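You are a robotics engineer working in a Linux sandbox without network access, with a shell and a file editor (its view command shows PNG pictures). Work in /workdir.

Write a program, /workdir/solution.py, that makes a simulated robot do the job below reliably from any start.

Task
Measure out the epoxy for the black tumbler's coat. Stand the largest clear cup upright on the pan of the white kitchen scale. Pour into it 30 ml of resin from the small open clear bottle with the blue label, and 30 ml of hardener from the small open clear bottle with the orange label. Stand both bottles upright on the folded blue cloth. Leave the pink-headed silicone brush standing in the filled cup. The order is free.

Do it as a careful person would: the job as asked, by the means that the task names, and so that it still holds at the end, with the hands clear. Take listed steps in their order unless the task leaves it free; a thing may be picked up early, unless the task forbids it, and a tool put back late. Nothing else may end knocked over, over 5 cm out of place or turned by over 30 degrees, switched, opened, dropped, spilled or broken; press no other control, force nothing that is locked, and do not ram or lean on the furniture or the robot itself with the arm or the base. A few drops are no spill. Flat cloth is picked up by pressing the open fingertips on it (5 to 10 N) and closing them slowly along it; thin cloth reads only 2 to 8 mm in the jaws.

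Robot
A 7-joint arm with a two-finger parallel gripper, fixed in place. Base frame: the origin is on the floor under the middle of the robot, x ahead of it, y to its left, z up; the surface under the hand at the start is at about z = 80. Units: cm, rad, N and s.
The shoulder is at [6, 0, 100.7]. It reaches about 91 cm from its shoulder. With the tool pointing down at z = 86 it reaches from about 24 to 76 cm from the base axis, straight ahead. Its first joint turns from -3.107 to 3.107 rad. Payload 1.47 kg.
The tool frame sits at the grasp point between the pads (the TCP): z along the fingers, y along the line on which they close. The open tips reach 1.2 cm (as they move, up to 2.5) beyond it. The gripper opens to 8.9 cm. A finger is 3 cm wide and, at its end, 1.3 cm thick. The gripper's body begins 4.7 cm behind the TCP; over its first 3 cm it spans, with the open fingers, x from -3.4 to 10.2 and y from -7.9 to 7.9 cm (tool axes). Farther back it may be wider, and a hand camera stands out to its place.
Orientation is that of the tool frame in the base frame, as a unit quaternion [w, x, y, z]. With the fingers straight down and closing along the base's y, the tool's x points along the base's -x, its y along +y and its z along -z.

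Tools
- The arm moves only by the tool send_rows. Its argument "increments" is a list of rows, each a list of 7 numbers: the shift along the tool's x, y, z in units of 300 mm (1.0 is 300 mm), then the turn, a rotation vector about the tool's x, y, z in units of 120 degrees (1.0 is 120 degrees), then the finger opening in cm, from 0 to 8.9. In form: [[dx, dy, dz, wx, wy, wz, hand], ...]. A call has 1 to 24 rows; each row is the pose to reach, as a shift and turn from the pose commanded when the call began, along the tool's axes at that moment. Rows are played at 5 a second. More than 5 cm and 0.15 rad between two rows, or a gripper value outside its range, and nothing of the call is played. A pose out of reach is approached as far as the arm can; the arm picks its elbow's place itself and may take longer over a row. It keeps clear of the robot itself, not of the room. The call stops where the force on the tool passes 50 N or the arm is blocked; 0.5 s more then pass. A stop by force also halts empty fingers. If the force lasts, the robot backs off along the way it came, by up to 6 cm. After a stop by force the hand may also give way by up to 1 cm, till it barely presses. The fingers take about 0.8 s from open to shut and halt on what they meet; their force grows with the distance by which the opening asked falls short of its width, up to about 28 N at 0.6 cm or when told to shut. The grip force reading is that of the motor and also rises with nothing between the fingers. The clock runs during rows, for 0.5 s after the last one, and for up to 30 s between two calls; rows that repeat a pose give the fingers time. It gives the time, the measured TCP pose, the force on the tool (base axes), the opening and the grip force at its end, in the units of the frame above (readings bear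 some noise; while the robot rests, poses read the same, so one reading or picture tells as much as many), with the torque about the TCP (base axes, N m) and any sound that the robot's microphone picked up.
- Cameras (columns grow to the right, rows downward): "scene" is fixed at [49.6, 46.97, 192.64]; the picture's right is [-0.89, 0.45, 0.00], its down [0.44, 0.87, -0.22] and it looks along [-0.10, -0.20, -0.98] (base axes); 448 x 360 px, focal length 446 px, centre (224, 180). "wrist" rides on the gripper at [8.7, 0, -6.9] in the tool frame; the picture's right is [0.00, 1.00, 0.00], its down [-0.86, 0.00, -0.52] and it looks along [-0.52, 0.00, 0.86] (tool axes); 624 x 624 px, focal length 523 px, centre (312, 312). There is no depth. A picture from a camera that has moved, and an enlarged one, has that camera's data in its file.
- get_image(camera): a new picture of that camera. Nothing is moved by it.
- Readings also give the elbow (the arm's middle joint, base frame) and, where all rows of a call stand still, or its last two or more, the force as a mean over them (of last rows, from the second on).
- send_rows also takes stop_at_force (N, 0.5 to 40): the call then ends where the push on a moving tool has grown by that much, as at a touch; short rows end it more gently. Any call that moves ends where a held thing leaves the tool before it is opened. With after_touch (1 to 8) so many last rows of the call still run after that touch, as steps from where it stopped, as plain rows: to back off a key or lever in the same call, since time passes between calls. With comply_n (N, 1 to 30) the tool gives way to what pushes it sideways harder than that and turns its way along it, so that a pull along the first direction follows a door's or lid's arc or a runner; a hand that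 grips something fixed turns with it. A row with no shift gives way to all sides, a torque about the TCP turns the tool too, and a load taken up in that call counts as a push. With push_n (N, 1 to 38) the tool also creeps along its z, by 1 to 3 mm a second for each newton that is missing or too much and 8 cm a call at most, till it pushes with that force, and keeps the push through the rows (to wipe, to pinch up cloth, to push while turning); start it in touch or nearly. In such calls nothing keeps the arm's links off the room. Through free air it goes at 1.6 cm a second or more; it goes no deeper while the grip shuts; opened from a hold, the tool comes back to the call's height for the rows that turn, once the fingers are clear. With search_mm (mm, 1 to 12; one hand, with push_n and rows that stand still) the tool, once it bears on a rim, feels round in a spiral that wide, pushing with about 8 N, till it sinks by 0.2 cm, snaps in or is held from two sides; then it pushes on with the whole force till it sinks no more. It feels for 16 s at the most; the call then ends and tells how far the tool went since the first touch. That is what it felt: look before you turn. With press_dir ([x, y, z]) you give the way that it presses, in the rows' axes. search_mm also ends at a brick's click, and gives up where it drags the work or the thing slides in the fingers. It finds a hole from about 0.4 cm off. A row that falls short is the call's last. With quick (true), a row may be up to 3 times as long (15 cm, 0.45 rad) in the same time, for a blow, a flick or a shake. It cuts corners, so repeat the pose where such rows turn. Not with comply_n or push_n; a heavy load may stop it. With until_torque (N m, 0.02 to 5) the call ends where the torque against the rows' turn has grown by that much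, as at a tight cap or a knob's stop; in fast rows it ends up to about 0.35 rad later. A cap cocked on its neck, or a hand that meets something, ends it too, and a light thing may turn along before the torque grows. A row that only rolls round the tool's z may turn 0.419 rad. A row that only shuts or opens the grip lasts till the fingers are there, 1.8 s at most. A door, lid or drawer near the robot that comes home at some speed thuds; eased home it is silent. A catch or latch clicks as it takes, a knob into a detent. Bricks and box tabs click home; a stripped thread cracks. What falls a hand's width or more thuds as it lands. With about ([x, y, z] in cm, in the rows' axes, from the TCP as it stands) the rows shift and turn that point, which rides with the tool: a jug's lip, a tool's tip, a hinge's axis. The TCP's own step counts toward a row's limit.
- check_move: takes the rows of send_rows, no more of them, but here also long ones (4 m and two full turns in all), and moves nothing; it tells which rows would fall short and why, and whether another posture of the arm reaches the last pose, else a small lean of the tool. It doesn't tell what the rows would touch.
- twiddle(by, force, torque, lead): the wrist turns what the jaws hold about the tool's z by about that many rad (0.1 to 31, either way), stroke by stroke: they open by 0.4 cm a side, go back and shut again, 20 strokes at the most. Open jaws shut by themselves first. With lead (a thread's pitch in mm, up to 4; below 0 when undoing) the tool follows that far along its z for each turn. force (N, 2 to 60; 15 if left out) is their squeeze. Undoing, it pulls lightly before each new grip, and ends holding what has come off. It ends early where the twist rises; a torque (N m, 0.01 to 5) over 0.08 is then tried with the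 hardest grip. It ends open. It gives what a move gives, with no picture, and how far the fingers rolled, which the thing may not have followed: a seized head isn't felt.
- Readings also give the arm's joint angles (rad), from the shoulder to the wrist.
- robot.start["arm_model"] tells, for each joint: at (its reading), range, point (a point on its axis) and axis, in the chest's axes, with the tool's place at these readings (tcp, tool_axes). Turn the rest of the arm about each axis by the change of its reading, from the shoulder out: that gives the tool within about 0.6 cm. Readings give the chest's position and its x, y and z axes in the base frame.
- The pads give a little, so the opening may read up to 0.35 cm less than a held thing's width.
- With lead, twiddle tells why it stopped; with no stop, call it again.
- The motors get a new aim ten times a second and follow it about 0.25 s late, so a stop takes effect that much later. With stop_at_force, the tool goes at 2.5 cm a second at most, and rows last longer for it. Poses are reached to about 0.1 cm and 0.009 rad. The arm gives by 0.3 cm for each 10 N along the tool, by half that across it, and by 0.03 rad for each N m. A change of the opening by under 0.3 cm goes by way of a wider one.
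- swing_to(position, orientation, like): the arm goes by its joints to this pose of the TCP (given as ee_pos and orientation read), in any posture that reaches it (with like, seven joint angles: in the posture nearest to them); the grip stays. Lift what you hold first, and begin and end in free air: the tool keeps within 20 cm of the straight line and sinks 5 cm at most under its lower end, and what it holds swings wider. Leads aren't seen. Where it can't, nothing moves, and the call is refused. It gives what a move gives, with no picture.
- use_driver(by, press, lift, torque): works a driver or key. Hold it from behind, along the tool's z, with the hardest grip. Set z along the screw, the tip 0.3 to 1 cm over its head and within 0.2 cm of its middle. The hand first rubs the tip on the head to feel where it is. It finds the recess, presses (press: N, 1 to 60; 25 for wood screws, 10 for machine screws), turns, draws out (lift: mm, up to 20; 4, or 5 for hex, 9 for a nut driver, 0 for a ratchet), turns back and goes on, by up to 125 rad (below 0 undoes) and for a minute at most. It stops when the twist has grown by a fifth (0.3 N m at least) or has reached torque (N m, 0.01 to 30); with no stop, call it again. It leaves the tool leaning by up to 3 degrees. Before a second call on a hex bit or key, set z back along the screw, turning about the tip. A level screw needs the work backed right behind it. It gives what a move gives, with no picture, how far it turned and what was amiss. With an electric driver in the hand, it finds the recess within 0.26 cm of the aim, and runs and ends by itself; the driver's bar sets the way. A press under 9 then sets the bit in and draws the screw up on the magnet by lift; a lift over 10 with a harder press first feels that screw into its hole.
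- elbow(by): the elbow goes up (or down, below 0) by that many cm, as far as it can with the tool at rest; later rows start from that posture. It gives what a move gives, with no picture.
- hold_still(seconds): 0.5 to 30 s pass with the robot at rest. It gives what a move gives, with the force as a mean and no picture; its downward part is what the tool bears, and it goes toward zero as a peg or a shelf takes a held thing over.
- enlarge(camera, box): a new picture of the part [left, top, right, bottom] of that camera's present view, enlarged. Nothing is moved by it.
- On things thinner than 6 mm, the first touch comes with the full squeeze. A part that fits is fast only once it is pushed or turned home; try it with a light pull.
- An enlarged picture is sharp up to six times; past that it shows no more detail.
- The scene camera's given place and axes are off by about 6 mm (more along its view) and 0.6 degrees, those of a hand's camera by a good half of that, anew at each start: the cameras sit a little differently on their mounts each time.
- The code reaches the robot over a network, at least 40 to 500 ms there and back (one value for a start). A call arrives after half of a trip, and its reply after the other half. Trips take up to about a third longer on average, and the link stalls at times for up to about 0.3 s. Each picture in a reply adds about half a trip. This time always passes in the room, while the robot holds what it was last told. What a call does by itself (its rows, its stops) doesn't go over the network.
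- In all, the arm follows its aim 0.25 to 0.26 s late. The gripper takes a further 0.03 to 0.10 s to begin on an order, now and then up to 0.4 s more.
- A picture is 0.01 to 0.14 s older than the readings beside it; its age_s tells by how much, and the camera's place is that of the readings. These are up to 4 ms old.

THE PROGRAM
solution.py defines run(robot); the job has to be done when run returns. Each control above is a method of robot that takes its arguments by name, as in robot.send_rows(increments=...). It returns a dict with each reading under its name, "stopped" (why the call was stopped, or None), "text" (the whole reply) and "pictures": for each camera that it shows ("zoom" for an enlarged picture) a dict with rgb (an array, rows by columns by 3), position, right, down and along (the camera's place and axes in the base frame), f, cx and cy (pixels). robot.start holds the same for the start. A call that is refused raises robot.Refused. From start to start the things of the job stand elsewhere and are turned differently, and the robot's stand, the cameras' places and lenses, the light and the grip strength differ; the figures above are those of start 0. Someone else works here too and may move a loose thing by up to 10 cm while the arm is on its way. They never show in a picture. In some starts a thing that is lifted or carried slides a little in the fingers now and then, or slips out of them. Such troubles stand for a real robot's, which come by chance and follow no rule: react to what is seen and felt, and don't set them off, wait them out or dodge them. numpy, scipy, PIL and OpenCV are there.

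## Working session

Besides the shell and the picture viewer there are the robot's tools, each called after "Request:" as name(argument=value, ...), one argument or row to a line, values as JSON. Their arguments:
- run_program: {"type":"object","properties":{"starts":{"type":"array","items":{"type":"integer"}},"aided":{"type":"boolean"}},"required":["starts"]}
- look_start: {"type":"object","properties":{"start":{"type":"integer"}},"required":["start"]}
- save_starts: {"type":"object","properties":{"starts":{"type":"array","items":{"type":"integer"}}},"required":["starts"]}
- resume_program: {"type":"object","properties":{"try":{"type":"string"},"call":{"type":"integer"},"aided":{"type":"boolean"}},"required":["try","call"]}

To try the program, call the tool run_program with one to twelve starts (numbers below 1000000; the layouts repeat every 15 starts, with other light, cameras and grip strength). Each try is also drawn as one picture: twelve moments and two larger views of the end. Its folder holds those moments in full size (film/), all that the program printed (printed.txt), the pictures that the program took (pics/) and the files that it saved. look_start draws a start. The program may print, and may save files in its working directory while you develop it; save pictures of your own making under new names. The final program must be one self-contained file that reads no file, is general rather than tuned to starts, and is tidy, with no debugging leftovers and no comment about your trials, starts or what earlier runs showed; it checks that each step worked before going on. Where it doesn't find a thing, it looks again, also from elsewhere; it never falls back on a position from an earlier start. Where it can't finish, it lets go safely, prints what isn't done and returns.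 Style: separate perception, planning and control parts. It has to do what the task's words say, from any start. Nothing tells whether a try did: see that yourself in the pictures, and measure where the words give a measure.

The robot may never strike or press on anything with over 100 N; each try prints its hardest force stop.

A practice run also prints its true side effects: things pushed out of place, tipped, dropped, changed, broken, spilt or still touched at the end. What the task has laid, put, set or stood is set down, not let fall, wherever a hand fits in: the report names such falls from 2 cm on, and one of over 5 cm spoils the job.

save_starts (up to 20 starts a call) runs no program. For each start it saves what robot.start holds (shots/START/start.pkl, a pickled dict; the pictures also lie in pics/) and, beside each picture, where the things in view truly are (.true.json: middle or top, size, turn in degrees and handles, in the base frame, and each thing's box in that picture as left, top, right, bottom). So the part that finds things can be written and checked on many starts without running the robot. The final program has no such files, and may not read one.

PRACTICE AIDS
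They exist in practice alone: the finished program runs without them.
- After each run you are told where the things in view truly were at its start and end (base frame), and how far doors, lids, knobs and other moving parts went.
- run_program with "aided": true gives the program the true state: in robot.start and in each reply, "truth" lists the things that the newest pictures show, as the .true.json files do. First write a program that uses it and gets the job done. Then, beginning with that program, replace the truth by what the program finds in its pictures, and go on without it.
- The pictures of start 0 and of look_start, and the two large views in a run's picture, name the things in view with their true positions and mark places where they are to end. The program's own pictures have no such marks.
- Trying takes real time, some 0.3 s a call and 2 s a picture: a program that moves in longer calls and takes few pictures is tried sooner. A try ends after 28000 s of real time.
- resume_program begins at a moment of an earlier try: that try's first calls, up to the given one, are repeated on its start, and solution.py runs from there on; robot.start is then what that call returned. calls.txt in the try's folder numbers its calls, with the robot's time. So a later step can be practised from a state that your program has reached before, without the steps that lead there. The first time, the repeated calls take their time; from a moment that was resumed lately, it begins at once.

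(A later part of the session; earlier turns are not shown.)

Request:
run_program(
  starts=[84,89,90,91,92,93,94,95,96,97,98,99],
  aided=true,
)

```text
start 84: the program ran to its end; ended at 481 s after 264 calls; force stops 0; side effects: none; picture: runs/034_start84/film.png
truly, at the start (base frame, cm): large mixing cup middle [72.0, 24.6, 84.5], turned 41.0 degrees; kitchen scale pan top [50.0, 35.9, 81.8], turned -45.0 degrees; fast resin bottle middle [37.6, 43.7, 86.9], turned -15.0 degrees; folded cleaning cloth middle [18.1, 56.4, 81.0], turned 48.0 degrees; fast hardener bottle middle [62.2, 27.5, 86.9], turned 57.0 degrees; silicone brush middle [67.7, 2.7, 80.5], turned -45.0 degrees; big cup top [72.0, 24.6, 80.4], turned 41.0 degrees; kitchen scale tare button middle [46.6, 24.7, 81.9], slid to -0.0 (shut 0.0, open 0.2)
truly, at the end (base frame, cm): large mixing cup middle [50.5, 35.8, 86.3], turned 40.0 degrees; kitchen scale pan top [50.0, 35.9, 81.8], turned -45.0 degrees; fast resin bottle middle [13.2, 56.2, 88.9], turned 13.0 degrees; folded cleaning cloth middle [18.1, 56.4, 81.0], turned 48.0 degrees; fast hardener bottle middle [18.3, 51.6, 88.9], turned 118.0 degrees; silicone brush middle [48.9, 37.0, 88.9], turned -124.0 degrees; big cup top [50.5, 35.8, 82.2], turned 40.0 degrees; kitchen scale middle [48.8, 34.7, 80.9], turned -45.0 degrees; kitchen scale tare button middle [46.6, 24.7, 81.9], slid to -0.0 (shut 0.0, open 0.2); mixing cup middle [45.6, 62.6, 83.3], turned -48.0 degrees; turner switch middle [63.3, 63.9, 94.1], turned to -12.0 degrees (shut -12.0, open 12.0); drive socket middle [66.9, 60.4, 89.6], turned to 0.0 degrees (shut 0.0, open 360.0); cup turner middle [71.8, 55.4, 86.9], turned -45.0 degrees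; turner arm middle [78.1, 49.2, 89.6], turned 135.0 degrees; mixing cup middle [40.3, 69.3, 83.3], turned -63.0 degrees
truly, parts that move: kitchen scale tare button slides from 0 (shut) to 2 (open) mm: -0 at the start, -0 to -0 on the way, -0 at the end; turner switch turns from -12 (shut) to 12 (open) degrees: -12 at the start, -12 to -12 on the way, -12 at the end; drive socket turns from 0 (shut) to 360 (open) degrees: 0 at the start, 0 to 0 on the way, 0 at the end
Setback: the cup is not where it was
Poured: 31 g of resin, 30 g of hardener
Done.

start 89: the program ran to its end; ended at 589 s after 295 calls; force stops 0; side effects: none; picture: runs/034_start89/film.png
truly, at the start (base frame, cm): large mixing cup middle [61.0, 25.3, 84.5], turned -171.0 degrees; kitchen scale pan top [39.4, 39.5, 81.8], turned -45.0 degrees; fast resin bottle middle [25.3, 46.8, 86.9], turned 177.0 degrees; folded cleaning cloth middle [11.4, 62.1, 81.0], turned -14.0 degrees; fast hardener bottle middle [49.9, 17.3, 86.9], turned -97.0 degrees; silicone brush middle [57.1, 6.2, 80.5], turned -45.0 degrees; big cup top [61.0, 25.3, 80.4], turned -171.0 degrees; kitchen scale tare button middle [36.0, 28.2, 81.9], slid to -0.0 (shut 0.0, open 0.2); kitchen scale middle [38.2, 38.2, 80.9], turned -45.0 degrees
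truly, at the end (base frame, cm): large mixing cup middle [39.4, 40.4, 86.3], turned -133.0 degrees; kitchen scale pan top [39.4, 39.5, 81.8], turned -45.0 degrees; fast resin bottle middle [8.9, 66.1, 88.9], turned -163.0 degrees; folded cleaning cloth middle [11.4, 62.1, 81.0], turned -14.0 degrees; fast hardener bottle middle [14.5, 58.1, 88.9], turned -34.0 degrees; silicone brush middle [37.6, 41.2, 88.9], turned -112.0 degrees; big cup top [39.4, 40.4, 82.2], turned -133.0 degrees; kitchen scale middle [38.2, 38.2, 80.9], turned -45.0 degrees; kitchen scale tare button middle [36.0, 28.2, 81.9], slid to -0.0 (shut 0.0, open 0.2); turner switch middle [52.7, 67.4, 94.1], turned to -12.0 degrees (shut -12.0, open 12.0); mixing cup middle [35.0, 66.1, 83.3], turned -48.0 degrees; drive socket middle [56.3, 63.9, 89.6], turned to 0.0 degrees (shut 0.0, open 360.0); cup turner middle [61.2, 58.9, 86.9], turned -45.0 degrees; turner arm middle [67.5, 52.7, 89.6], turned 135.0 degrees; mixing cup middle [29.7, 72.8, 83.3], turned -63.0 degrees
truly, parts that move: kitchen scale tare button slides from 0 (shut) to 2 (open) mm: -0 at the start, -0 to -0 on the way, -0 at the end; turner switch turns from -12 (shut) to 12 (open) degrees: -12 at the start, -12 to -12 on the way, -12 at the end; drive socket turns from 0 (shut) to 360 (open) degrees: 0 at the start, 0 to 0 on the way, 0 at the end
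Setback: nothing bears the hardener
Setback: the arm fell short of its aim
Poured: 31 g of resin, 30 g of hardener
Done.

start 90: the program ran to its end; ended at 381 s after 232 calls; force stops 0; side effects: none; picture: runs/034_start90/film.png
truly, at the start (base frame, cm): large mixing cup middle [67.7, 19.2, 84.5], turned -126.0 degrees; kitchen scale pan top [50.0, 35.9, 81.8], turned -45.0 degrees; fast resin bottle middle [27.8, 40.7, 86.9], turned -146.0 degrees; folded cleaning cloth middle [21.0, 57.5, 81.0], turned -122.0 degrees; fast hardener bottle middle [64.3, 29.4, 86.9], turned -47.0 degrees; silicone brush middle [67.7, 2.7, 80.5], turned -45.0 degrees; big cup top [67.7, 19.2, 80.4], turned -126.0 degrees; kitchen scale tare button middle [46.6, 24.7, 81.9], slid to -0.0 (shut 0.0, open 0.2); kitchen scale middle [48.8, 34.7, 80.9], turned -45.0 degrees
truly, at the end (base frame, cm): large mixing cup middle [50.4, 35.9, 86.3], turned -105.0 degrees; kitchen scale pan top [50.0, 35.9, 81.8], turned -45.0 degrees; fast resin bottle middle [17.9, 59.6, 88.9], turned -130.0 degrees; folded cleaning cloth middle [21.0, 57.5, 81.0], turned -122.0 degrees; fast hardener bottle middle [21.9, 52.7, 88.9], turned -1.0 degrees; silicone brush middle [48.7, 37.0, 88.9], turned -128.0 degrees; big cup top [50.4, 35.9, 82.2], turned -105.0 degrees; kitchen scale middle [48.8, 34.7, 80.9], turned -45.0 degrees; kitchen scale tare button middle [46.6, 24.7, 81.9], slid to -0.0 (shut 0.0, open 0.2); mixing cup middle [45.6, 62.6, 83.3], turned -48.0 degrees; turner switch middle [63.3, 63.9, 94.1], turned to -12.0 degrees (shut -12.0, open 12.0); drive socket middle [66.9, 60.4, 89.6], turned to 0.0 degrees (shut 0.0, open 360.0); cup turner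 middle [71.8, 55.4, 86.9], turned -45.0 degrees; turner arm middle [78.1, 49.2, 89.6], turned 135.0 degrees; mixing cup middle [40.3, 69.3, 83.3], turned -63.0 degrees
truly, parts that move: kitchen scale tare button slides from 0 (shut) to 2 (open) mm: -0 at the start, -0 to -0 on the way, -0 at the end; turner switch turns from -12 (shut) to 12 (open) degrees: -12 at the start, -12 to -12 on the way, -12 at the end; drive socket turns from 0 (shut) to 360 (open) degrees: 0 at the start, 0 to 0 on the way, 0 at the end
Poured: 31 g of resin, 31 g of hardener
Done.

start 91: the program ran to its end; ended at 462 s after 235 calls; force stops 0; side effects: none; picture: runs/034_start91/film.png
truly, at the start (base frame, cm): large mixing cup middle [70.4, 16.4, 84.5], turned -97.0 degrees; kitchen scale pan top [46.5, 32.4, 81.8], turned -45.0 degrees; fast resin bottle middle [28.5, 35.9, 86.9], turned -128.0 degrees; folded cleaning cloth middle [18.0, 56.1, 81.0], turned -158.0 degrees; fast hardener bottle middle [56.5, 12.3, 86.9], turned -133.0 degrees; silicone brush middle [64.1, -0.8, 80.5], turned -45.0 degrees; big cup top [70.4, 16.4, 80.4], turned -97.0 degrees
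truly, at the end (base frame, cm): large mixing cup middle [46.6, 33.0, 86.3], turned -67.0 degrees; kitchen scale pan top [46.5, 32.4, 81.8], turned -45.0 degrees; fast resin bottle middle [13.9, 58.0, 88.9], turned -103.0 degrees; folded cleaning cloth middle [18.0, 56.1, 81.0], turned -158.0 degrees; fast hardener bottle middle [22.7, 54.2, 88.9], turned -72.0 degrees; silicone brush middle [44.9, 34.0, 89.0], turned -128.0 degrees; big cup top [46.6, 33.0, 82.2], turned -67.0 degrees; kitchen scale middle [45.2, 31.1, 80.9], turned -45.0 degrees; kitchen scale tare button middle [43.1, 21.2, 81.9], slid to -0.0 (shut 0.0, open 0.2); mixing cup middle [42.0, 59.1, 83.3], turned -48.0 degrees; turner switch middle [59.8, 60.4, 94.1], turned to -12.0 degrees (shut -12.0, open 12.0); drive socket middle [63.4, 56.8, 89.6], turned to 0.0 degrees (shut 0.0, open 360.0); cup turner middle [68.3, 51.9, 86.9], turned -45.0 degrees; turner arm middle [74.6, 45.6, 89.6], turned 135.0 degrees; mixing cup middle [36.7, 65.8, 83.3], turned -63.0 degrees
truly, parts that move: turner switch turns from -12 (shut) to 12 (open) degrees: -12 at the start, -12 to -12 on the way, -12 at the end; drive socket turns from 0 (shut) to 360 (open) degrees: 0 at the start, 0 to 0 on the way, 0 at the end; kitchen scale tare button slides from 0 (shut) to 2 (open) mm: -0 at the start, -0 to -0 on the way, -0 at the end
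Poured: 31 g of resin, 30 g of hardener
Done.

start 92: the program ran to its end; ended at 479 s after 238 calls; force stops 0; side effects: none; picture: runs/034_start92/film.png
truly, at the start (base frame, cm): large mixing cup middle [59.6, 10.4, 84.5], turned -139.0 degrees; kitchen scale pan top [46.5, 32.4, 81.8], turned -45.0 degrees; fast resin bottle middle [36.5, 48.2, 86.9], turned 18.0 degrees; folded cleaning cloth middle [16.6, 55.1, 81.0], turned 65.0 degrees; fast hardener bottle middle [51.8, 16.2, 86.9], turned 154.0 degrees; silicone brush middle [64.1, -0.8, 80.5], turned -45.0 degrees; big cup top [59.6, 10.4, 80.4], turned -139.0 degrees; kitchen scale tare button middle [43.1, 21.2, 81.9], slid to -0.0 (shut 0.0, open 0.2); kitchen scale middle [45.2, 31.1, 80.9], turned -45.0 degrees
truly, at the end (base frame, cm): large mixing cup middle [46.8, 32.3, 86.3], turned -110.0 degrees; kitchen scale pan top [46.5, 32.4, 81.8], turned -45.0 degrees; fast resin bottle middle [13.4, 56.6, 88.9], turned 43.0 degrees; folded cleaning cloth middle [16.6, 55.1, 81.0], turned 65.0 degrees; fast hardener bottle middle [18.2, 50.5, 88.9], turned -149.0 degrees; silicone brush middle [45.2, 33.7, 89.0], turned -129.0 degrees; big cup top [46.8, 32.3, 82.2], turned -110.0 degrees; kitchen scale middle [45.2, 31.1, 80.9], turned -45.0 degrees; kitchen scale tare button middle [43.1, 21.2, 81.9], slid to -0.0 (shut 0.0, open 0.2); mixing cup middle [42.0, 59.1, 83.3], turned -48.0 degrees; turner switch middle [59.8, 60.4, 94.1], turned to -12.0 degrees (shut -12.0, open 12.0); drive socket middle [63.4, 56.8, 89.6], turned to 0.0 degrees (shut 0.0, open 360.0); cup turner middle [68.3, 51.9, 86.9], turned -45.0 degrees; turner arm middle [74.6, 45.6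, 89.6], turned 135.0 degrees; mixing cup middle [36.7, 65.8, 83.3], turned -63.0 degrees
truly, parts that move: kitchen scale tare button slides from 0 (shut) to 2 (open) mm: -0 at the start, -0 to -0 on the way, -0 at the end; turner switch turns from -12 (shut) to 12 (open) degrees: -12 at the start, -12 to -12 on the way, -12 at the end; drive socket turns from 0 (shut) to 360 (open) degrees: 0 at the start, 0 to 0 on the way, 0 at the end
Poured: 31 g of resin, 30 g of hardener
Done.

start 93: the program ran to its end; ended at 425 s after 257 calls; force stops 0; side effects: none; picture: runs/034_start93/film.png
truly, at the start (base frame, cm): large mixing cup middle [55.4, 24.0, 84.5], turned -67.0 degrees; kitchen scale pan top [46.5, 39.5, 81.8], turned -45.0 degrees; fast resin bottle middle [39.1, 52.4, 86.9], turned 12.0 degrees; folded cleaning cloth middle [18.9, 59.1, 81.0], turned -170.0 degrees; fast hardener bottle middle [60.3, 11.8, 86.9], turned 82.0 degrees; silicone brush middle [64.1, 6.2, 80.5], turned -45.0 degrees; big cup top [55.4, 24.0, 80.4], turned -67.0 degrees; kitchen scale tare button middle [43.1, 28.2, 81.9], slid to -0.0 (shut 0.0, open 0.2); kitchen scale middle [45.2, 38.2, 80.9], turned -45.0 degrees
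truly, at the end (base frame, cm): large mixing cup middle [46.5, 40.3, 86.3], turned -32.0 degrees; kitchen scale pan top [46.5, 39.5, 81.8], turned -45.0 degrees; fast resin bottle middle [15.0, 62.0, 88.9], turned 36.0 degrees; folded cleaning cloth middle [18.9, 59.1, 81.0], turned -170.0 degrees; fast hardener bottle middle [22.9, 56.1, 88.9], turned 128.0 degrees; silicone brush middle [44.5, 41.5, 89.1], turned -122.0 degrees; big cup top [46.5, 40.3, 82.2], turned -32.0 degrees; kitchen scale middle [45.2, 38.2, 80.9], turned -45.0 degrees; kitchen scale tare button middle [43.1, 28.2, 81.9], slid to -0.0 (shut 0.0, open 0.2); mixing cup middle [42.0, 66.1, 83.3], turned -48.0 degrees; turner switch middle [59.8, 67.4, 94.1], turned to -12.0 degrees (shut -12.0, open 12.0); drive socket middle [63.4, 63.9, 89.6], turned to 0.0 degrees (shut 0.0, open 360.0); cup turner middle [68.3, 58.9, 86.9], turned -45.0 degrees; turner arm middle [74.6, 52.7, 89.6], turned 135.0 degrees; mixing cup middle [36.7, 72.8, 83.3], turned -63.0 degrees
truly, parts that move: kitchen scale tare button slides from 0 (shut) to 2 (open) mm: -0 at the start, -0 to -0 on the way, -0 at the end; turner switch turns from -12 (shut) to 12 (open) degrees: -12 at the start, -12 to -12 on the way, -12 at the end; drive socket turns from 0 (shut) to 360 (open) degrees: 0 at the start, 0 to 0 on the way, 0 at the end
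Setback: the cup has been moved
Poured: 31 g of resin, 31 g of hardener
Done.

start 94: the program ran to its end; ended at 469 s after 251 calls; force stops 0; side effects: none; picture: runs/034_start94/film.png
truly, at the start (base frame, cm): large mixing cup middle [80.3, 16.7, 84.5], turned 25.0 degrees; kitchen scale pan top [46.5, 39.5, 81.8], turned -45.0 degrees; fast resin bottle middle [30.5, 47.9, 86.9], turned 94.0 degrees; folded cleaning cloth middle [18.2, 61.4, 81.0], turned 141.0 degrees; fast hardener bottle middle [58.6, 25.8, 86.9], turned -71.0 degrees; silicone brush middle [64.1, 6.2, 80.5], turned -45.0 degrees; big cup top [80.3, 16.7, 80.4], turned 25.0 degrees
truly, at the end (base frame, cm): large mixing cup middle [46.9, 39.1, 86.3], turned 52.0 degrees; kitchen scale pan top [46.5, 39.5, 81.8], turned -45.0 degrees; fast resin bottle middle [13.7, 61.1, 88.9], turned 109.0 degrees; folded cleaning cloth middle [18.2, 61.4, 81.0], turned 141.0 degrees; fast hardener bottle middle [18.4, 56.7, 88.9], turned -5.0 degrees; silicone brush middle [45.1, 40.1, 88.9], turned -121.0 degrees; big cup top [46.9, 39.1, 82.2], turned 52.0 degrees; kitchen scale tare button middle [43.1, 28.2, 81.9], slid to -0.0 (shut 0.0, open 0.2); kitchen scale middle [45.3, 38.2, 80.9], turned -45.0 degrees; turner switch middle [59.8, 67.4, 94.1], turned to -12.0 degrees (shut -12.0, open 12.0); mixing cup middle [42.1, 66.1, 83.3], turned -49.0 degrees; drive socket middle [63.4, 63.9, 89.6], turned to 0.0 degrees (shut 0.0, open 360.0); cup turner middle [68.3, 58.9, 86.9], turned -45.0 degrees; turner arm middle [74.6, 52.7, 89.6], turned 135.0 degrees; mixing cup middle [36.8, 72.8, 83.3], turned -63.0 degrees
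truly, parts that move: kitchen scale tare button slides from 0 (shut) to 2 (open) mm: -0 at the start, -0 to -0 on the way, -0 at the end; turner switch turns from -12 (shut) to 12 (open) degrees: -12 at the start, -12 to -12 on the way, -12 at the end; drive socket turns from 0 (shut) to 360 (open) degrees: 0 at the start, 0 to 0 on the way, 0 at the end
Poured: 31 g of resin, 30 g of hardener
Done.

start 95: the program ran to its end; ended at 464 s after 253 calls; force stops 0; side effects: none; picture: runs/034_start95/film.png
truly, at the start (base frame, cm): large mixing cup middle [73.8, -5.3, 84.5], turned 6.0 degrees; kitchen scale pan top [43.0, 28.9, 81.8], turned -45.0 degrees; fast resin bottle middle [27.3, 39.3, 86.9], turned -116.0 degrees; folded cleaning cloth middle [14.0, 50.8, 81.0], turned 45.0 degrees; fast hardener bottle middle [55.2, 8.4, 86.9], turned 54.0 degrees; silicone brush middle [60.6, -4.4, 80.5], turned -45.0 degrees; big cup top [73.8, -5.3, 80.4], turned 6.0 degrees; kitchen scale tare button middle [39.5, 17.6, 81.9], slid to -0.0 (shut 0.0, open 0.2); kitchen scale middle [41.7, 27.6, 80.9], turned -45.0 degrees
truly, at the end (base frame, cm): large mixing cup middle [43.2, 28.8, 86.3], turned 47.0 degrees; kitchen scale pan top [43.0, 28.9, 81.8], turned -45.0 degrees; fast resin bottle middle [11.3, 53.3, 88.9], turned -94.0 degrees; folded cleaning cloth middle [14.0, 50.8, 81.0], turned 45.0 degrees; fast hardener bottle middle [16.7, 48.1, 88.9], turned 122.0 degrees; silicone brush middle [41.5, 30.0, 89.0], turned -130.0 degrees; big cup top [43.2, 28.8, 82.2], turned 47.0 degrees; kitchen scale middle [41.7, 27.6, 80.9], turned -45.0 degrees; kitchen scale tare button middle [39.5, 17.6, 81.9], slid to -0.0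 (shut 0.0, open 0.2); mixing cup middle [38.5, 55.5, 83.3], turned -48.0 degrees; turner switch middle [56.2, 56.8, 94.1], turned to -12.0 degrees (shut -12.0, open 12.0); drive socket middle [59.9, 53.3, 89.6], turned to 0.0 degrees (shut 0.0, open 360.0); cup turner middle [64.7, 48.3, 86.9], turned -45.0 degrees; turner arm middle [71.0, 42.1, 89.6], turned 135.0 degrees; mixing cup middle [33.2, 62.2, 83.3], turned -63.0 degrees
truly, parts that move: kitchen scale tare button slides from 0 (shut) to 2 (open) mm: -0 at the start, -0 to -0 on the way, -0 at the end; turner switch turns from -12 (shut) to 12 (open) degrees: -12 at the start, -12 to -12 on the way, -12 at the end; drive socket turns from 0 (shut) to 360 (open) degrees: 0 at the start, 0 to 0 on the way, 0 at the end
Poured: 31 g of resin, 30 g of hardener
Done.

start 96: the program ran to its end; ended at 656 s after 360 calls; force stops 0; side effects: resin bottle tipped; spilled 18 ml or g; resin bottle was dropped, not set down; something was spilt; picture: runs/034_start96/film.png
truly, at the start (base frame, cm): large mixing cup middle [60.3, 16.1, 84.5], turned -69.0 degrees; kitchen scale pan top [43.0, 28.9, 81.8], turned -45.0 degrees; fast resin bottle middle [22.0, 35.5, 86.9], turned 171.0 degrees; folded cleaning cloth middle [11.2, 50.0, 81.0], turned -42.0 degrees; fast hardener bottle middle [72.1, 7.2, 86.9], turned -75.0 degrees; silicone brush middle [60.6, -4.4, 80.5], turned -45.0 degrees; big cup top [60.3, 16.1, 80.4], turned -69.0 degrees; kitchen scale tare button middle [39.5, 17.6, 81.9], slid to -0.0 (shut 0.0, open 0.2); kitchen scale middle [41.7, 27.6, 80.9], turned -45.0 degrees
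truly, at the end (base frame, cm): large mixing cup middle [43.2, 29.9, 86.3], turned -34.0 degrees; kitchen scale pan top [43.0, 28.9, 81.8], turned -45.0 degrees; fast resin bottle middle [31.3, 38.1, 82.6], turned -72.0 degrees; folded cleaning cloth middle [11.2, 50.0, 81.0], turned -42.0 degrees; fast hardener bottle middle [8.0, 52.7, 88.9], turned 22.0 degrees; silicone brush middle [41.4, 31.0, 89.0], turned -108.0 degrees; big cup top [43.2, 29.9, 82.2], turned -34.0 degrees; kitchen scale middle [41.7, 27.6, 80.9], turned -45.0 degrees; kitchen scale tare button middle [39.5, 17.6, 81.9], slid to -0.0 (shut 0.0, open 0.2); mixing cup middle [38.5, 55.5, 83.3], turned -48.0 degrees; turner switch middle [56.2, 56.8, 94.1], turned to -12.0 degrees (shut -12.0, open 12.0); drive socket middle [59.9, 53.3, 89.6], turned to 0.0 degrees (shut 0.0, open 360.0); cup turner middle [64.7, 48.3, 86.9], turned -45.0 degrees; turner arm middle [71.0, 42.1, 89.6], turned 135.0 degrees; mixing cup middle [33.2, 62.2, 83.3], turned -63.0 degrees
truly, parts that move: kitchen scale tare button slides from 0 (shut) to 2 (open) mm: -0 at the start, -0 to -0 on the way, -0 at the end; turner switch turns from -12 (shut) to 12 (open) degrees: -12 at the start, -12 to -12 on the way, -12 at the end; drive socket turns from 0 (shut) to 360 (open) degrees: 0 at the start, 0 to 0 on the way, 0 at the end
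Setback: stopped in row 7: the held thing left the tool; the commanded pose is now the measured one
Setback: the resin is not to be seen
Setback: the resin is not to be seen
Setback: stopped in row 8: the held thing left the tool; the commanded pose is now the measured one
Poured: 0 g of resin, 30 g of hardener
Not done: pour the resin and stand its bottle on the cloth

start 97: the program ran to its end; ended at 462 s after 241 calls; force stops 0; side effects: none; picture: runs/034_start97/film.png
truly, at the start (base frame, cm): large mixing cup middle [60.1, 21.8, 84.5], turned 99.0 degrees; kitchen scale pan top [43.0, 35.9, 81.8], turned -45.0 degrees; fast resin bottle middle [21.8, 42.8, 86.9], turned -21.0 degrees; folded cleaning cloth middle [16.2, 58.7, 81.0], turned -45.0 degrees; fast hardener bottle middle [70.7, 10.9, 86.9], turned -28.0 degrees; silicone brush middle [60.6, 2.7, 80.5], turned -45.0 degrees; big cup top [60.1, 21.8, 80.4], turned 99.0 degrees; kitchen scale tare button middle [39.5, 24.7, 81.9], slid to -0.0 (shut 0.0, open 0.2); kitchen scale middle [41.7, 34.7, 80.9], turned -45.0 degrees
truly, at the end (base frame, cm): large mixing cup middle [42.7, 35.9, 86.3], turned 120.0 degrees; kitchen scale pan top [43.0, 35.9, 81.8], turned -45.0 degrees; fast resin bottle middle [11.3, 58.8, 88.9], turned -6.0 degrees; folded cleaning cloth middle [16.2, 58.7, 81.0], turned -45.0 degrees; fast hardener bottle middle [16.4, 53.9, 88.9], turned 42.0 degrees; silicone brush middle [40.8, 36.9, 89.0], turned -120.0 degrees; big cup top [42.7, 35.9, 82.2], turned 120.0 degrees; kitchen scale tare button middle [39.5, 24.7, 81.9], slid to -0.0 (shut 0.0, open 0.2); kitchen scale middle [41.7, 34.7, 80.9], turned -45.0 degrees; mixing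 cup middle [38.5, 62.6, 83.3], turned -48.0 degrees; turner switch middle [56.2, 63.9, 94.1], turned to -12.0 degrees (shut -12.0, open 12.0); drive socket middle [59.9, 60.4, 89.6], turned to 0.0 degrees (shut 0.0, open 360.0); cup turner middle [64.7, 55.4, 86.9], turned -45.0 degrees; turner arm middle [71.0, 49.2, 89.6], turned 135.0 degrees
truly, parts that move: kitchen scale tare button slides from 0 (shut) to 2 (open) mm: -0 at the start, -0 to -0 on the way, -0 at the end; turner switch turns from -12 (shut) to 12 (open) degrees: -12 at the start, -12 to -12 on the way, -12 at the end; drive socket turns from 0 (shut) to 360 (open) degrees: 0 at the start, 0 to 0 on the way, 0 at the end
Poured: 32 g of resin, 30 g of hardener
Done.

start 98: the program ran to its end; ended at 516 s after 328 calls; force stops 0; side effects: none; picture: runs/034_start98/film.png
truly, at the start (base frame, cm): large mixing cup middle [75.8, 17.7, 84.5], turned 151.0 degrees; kitchen scale pan top [46.5, 39.5, 81.8], turned -45.0 degrees; fast resin bottle middle [40.6, 54.8, 86.9], turned 115.0 degrees; folded cleaning cloth middle [20.6, 59.3, 81.0], turned 115.0 degrees; fast hardener bottle middle [48.8, 20.0, 86.9], turned -36.0 degrees; silicone brush middle [64.1, 6.2, 80.5], turned -45.0 degrees; big cup top [75.8, 17.7, 80.4], turned 151.0 degrees; kitchen scale tare button middle [43.1, 28.2, 81.9], slid to -0.0 (shut 0.0, open 0.2); kitchen scale middle [45.2, 38.2, 80.9], turned -45.0 degrees
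truly, at the end (base frame, cm): large mixing cup middle [46.8, 39.4, 86.3], turned 176.0 degrees; kitchen scale pan top [46.5, 39.5, 81.8], turned -45.0 degrees; fast resin bottle middle [16.2, 60.7, 88.9], turned 137.0 degrees; folded cleaning cloth middle [20.6, 59.3, 81.0], turned 115.0 degrees; fast hardener bottle middle [25.2, 57.5, 88.9], turned 22.0 degrees; silicone brush middle [45.0, 40.2, 88.9], turned -116.0 degrees; big cup top [46.8, 39.4, 82.2], turned 176.0 degrees; kitchen scale tare button middle [43.1, 28.2, 81.9], slid to -0.0 (shut 0.0, open 0.2); kitchen scale middle [45.2, 38.2, 80.9], turned -45.0 degrees; turner switch middle [59.8, 67.4, 94.1], turned to -12.0 degrees (shut -12.0, open 12.0); mixing cup middle [42.0, 66.1, 83.3], turned -48.0 degrees; drive socket middle [63.4, 63.9, 89.6], turned to 0.0 degrees (shut 0.0, open 360.0); cup turner middle [68.3, 58.9, 86.9], turned -45.0 degrees; turner arm middle [74.6, 52.7, 89.6], turned 135.0 degrees; mixing cup middle [36.7, 72.8, 83.3], turned -63.0 degrees
truly, parts that move: kitchen scale tare button slides from 0 (shut) to 2 (open) mm: -0 at the start, -0 to -0 on the way, -0 at the end; turner switch turns from -12 (shut) to 12 (open) degrees: -12 at the start, -12 to -12 on the way, -12 at the end; drive socket turns from 0 (shut) to 360 (open) degrees: 0 at the start, 0 to 0 on the way, 0 at the end
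Setback: the cup is not where it was
Setback: the arm fell short of its aim
Poured: 32 g of resin, 43 g of hardener
Done.

start 99: the program ran to its end; ended at 411 s after 238 calls; force stops 0; side effects: none; picture: runs/034_start99/film.png
truly, at the start (base frame, cm): large mixing cup middle [72.0, 24.6, 84.5], turned 41.0 degrees; kitchen scale pan top [50.0, 35.9, 81.8], turned -45.0 degrees; fast resin bottle middle [37.6, 43.7, 86.9], turned -15.0 degrees; folded cleaning cloth middle [18.1, 56.4, 81.0], turned 48.0 degrees; fast hardener bottle middle [62.2, 27.5, 86.9], turned 57.0 degrees; silicone brush middle [67.7, 2.7, 80.5], turned -45.0 degrees; big cup top [72.0, 24.6, 80.4], turned 41.0 degrees; kitchen scale tare button middle [46.6, 24.7, 81.9], slid to -0.0 (shut 0.0, open 0.2); kitchen scale middle [48.8, 34.7, 80.9], turned -45.0 degrees
truly, at the end (base frame, cm): large mixing cup middle [50.1, 35.8, 86.3], turned 41.0 degrees; kitchen scale pan top [50.0, 35.9, 81.8], turned -45.0 degrees; fast resin bottle middle [13.3, 56.2, 88.9], turned 14.0 degrees; folded cleaning cloth middle [18.1, 56.4, 81.0], turned 48.0 degrees; fast hardener bottle middle [18.4, 51.5, 88.9], turned 117.0 degrees; silicone brush middle [48.4, 37.2, 89.1], turned -129.0 degrees; big cup top [50.1, 35.8, 82.2], turned 41.0 degrees; kitchen scale tare button middle [46.6, 24.7, 81.9], slid to -0.0 (shut 0.0, open 0.2); kitchen scale middle [48.8, 34.7, 80.9], turned -45.0 degrees; mixing cup middle [45.6, 62.6, 83.3], turned -48.0 degrees; turner switch middle [63.3, 63.9, 94.1], turned to -12.0 degrees (shut -12.0, open 12.0); drive socket middle [66.9, 60.4, 89.6], turned to 0.0 degrees (shut 0.0, open 360.0); cup turner middle [71.8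, 55.4, 86.9], turned -45.0 degrees; turner arm middle [78.1, 49.2, 89.6], turned 135.0 degrees; mixing cup middle [40.3, 69.3, 83.3], turned -63.0 degrees
truly, parts that move: kitchen scale tare button slides from 0 (shut) to 2 (open) mm: -0 at the start, -0 to -0 on the way, -0 at the end; turner switch turns from -12 (shut) to 12 (open) degrees: -12 at the start, -12 to -12 on the way, -12 at the end; drive socket turns from 0 (shut) to 360 (open) degrees: 0 at the start, 0 to 0 on the way, 0 at the end
Poured: 31 g of resin, 30 g of hardener
Done.
```

```bash
cd /workdir; ls; ls runs | tail -30; ls dev dev/src dev/data; wc -l dev/src/*
```

```text
dev
pics
runs
shots
solution.py
start0
view
029_start78
029_start79
029_start80
029_start81
029_start82
029_start83
030_start65
030_start68
030_start81
030_start84
030_start85
030_start86
030_start87
030_start88
031_start79
031_start83
032_start78
033_start80
034_start84
034_start89
034_start90
034_start91
034_start92
034_start93
034_start94
034_start95
034_start96
034_start97
034_start98
034_start99
dev:
build.py
collect.py
data
e1.py
e2.py
e3.py
e4.py
e5.py
e6.py
e7.py
ed.py
exp1.py
exp2.py
exp3.py
exp4.py
exp5.py
inks.pkl
kin.py
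lg.sh
lib0.py
lint.py
log.py
nopour.py
pourpics.py
sheet.py
simdose.py
src
src_v024
sum.sh
t1.py
t2.py
t3.py
t4.py
t5.py
to.py
tp.py
tr.py
tr2.py
tr3.py
tr4.py
tr5.py
ts.py
util.py

dev/data:
014
015
016
017
022pics
024
029_75
029_78
029_80
030_84
030_87
030_88
held_a_0.pkl
held_a_1.pkl
held_a_2.pkl
held_b_0.pkl
held_b_1.pkl
lying
lying77
rings41.pkl
rings42.pkl
rings43.pkl
rings44.pkl

dev/src:
0_head.py
1_perception.py
2_reading.py
3_planning.py
4_control.py
5_job.py
   66 dev/src/0_head.py
  345 dev/src/1_perception.py
  215 dev/src/2_reading.py
  291 dev/src/3_planning.py
  123 dev/src/4_control.py
  444 dev/src/5_job.py
 1484 total
```

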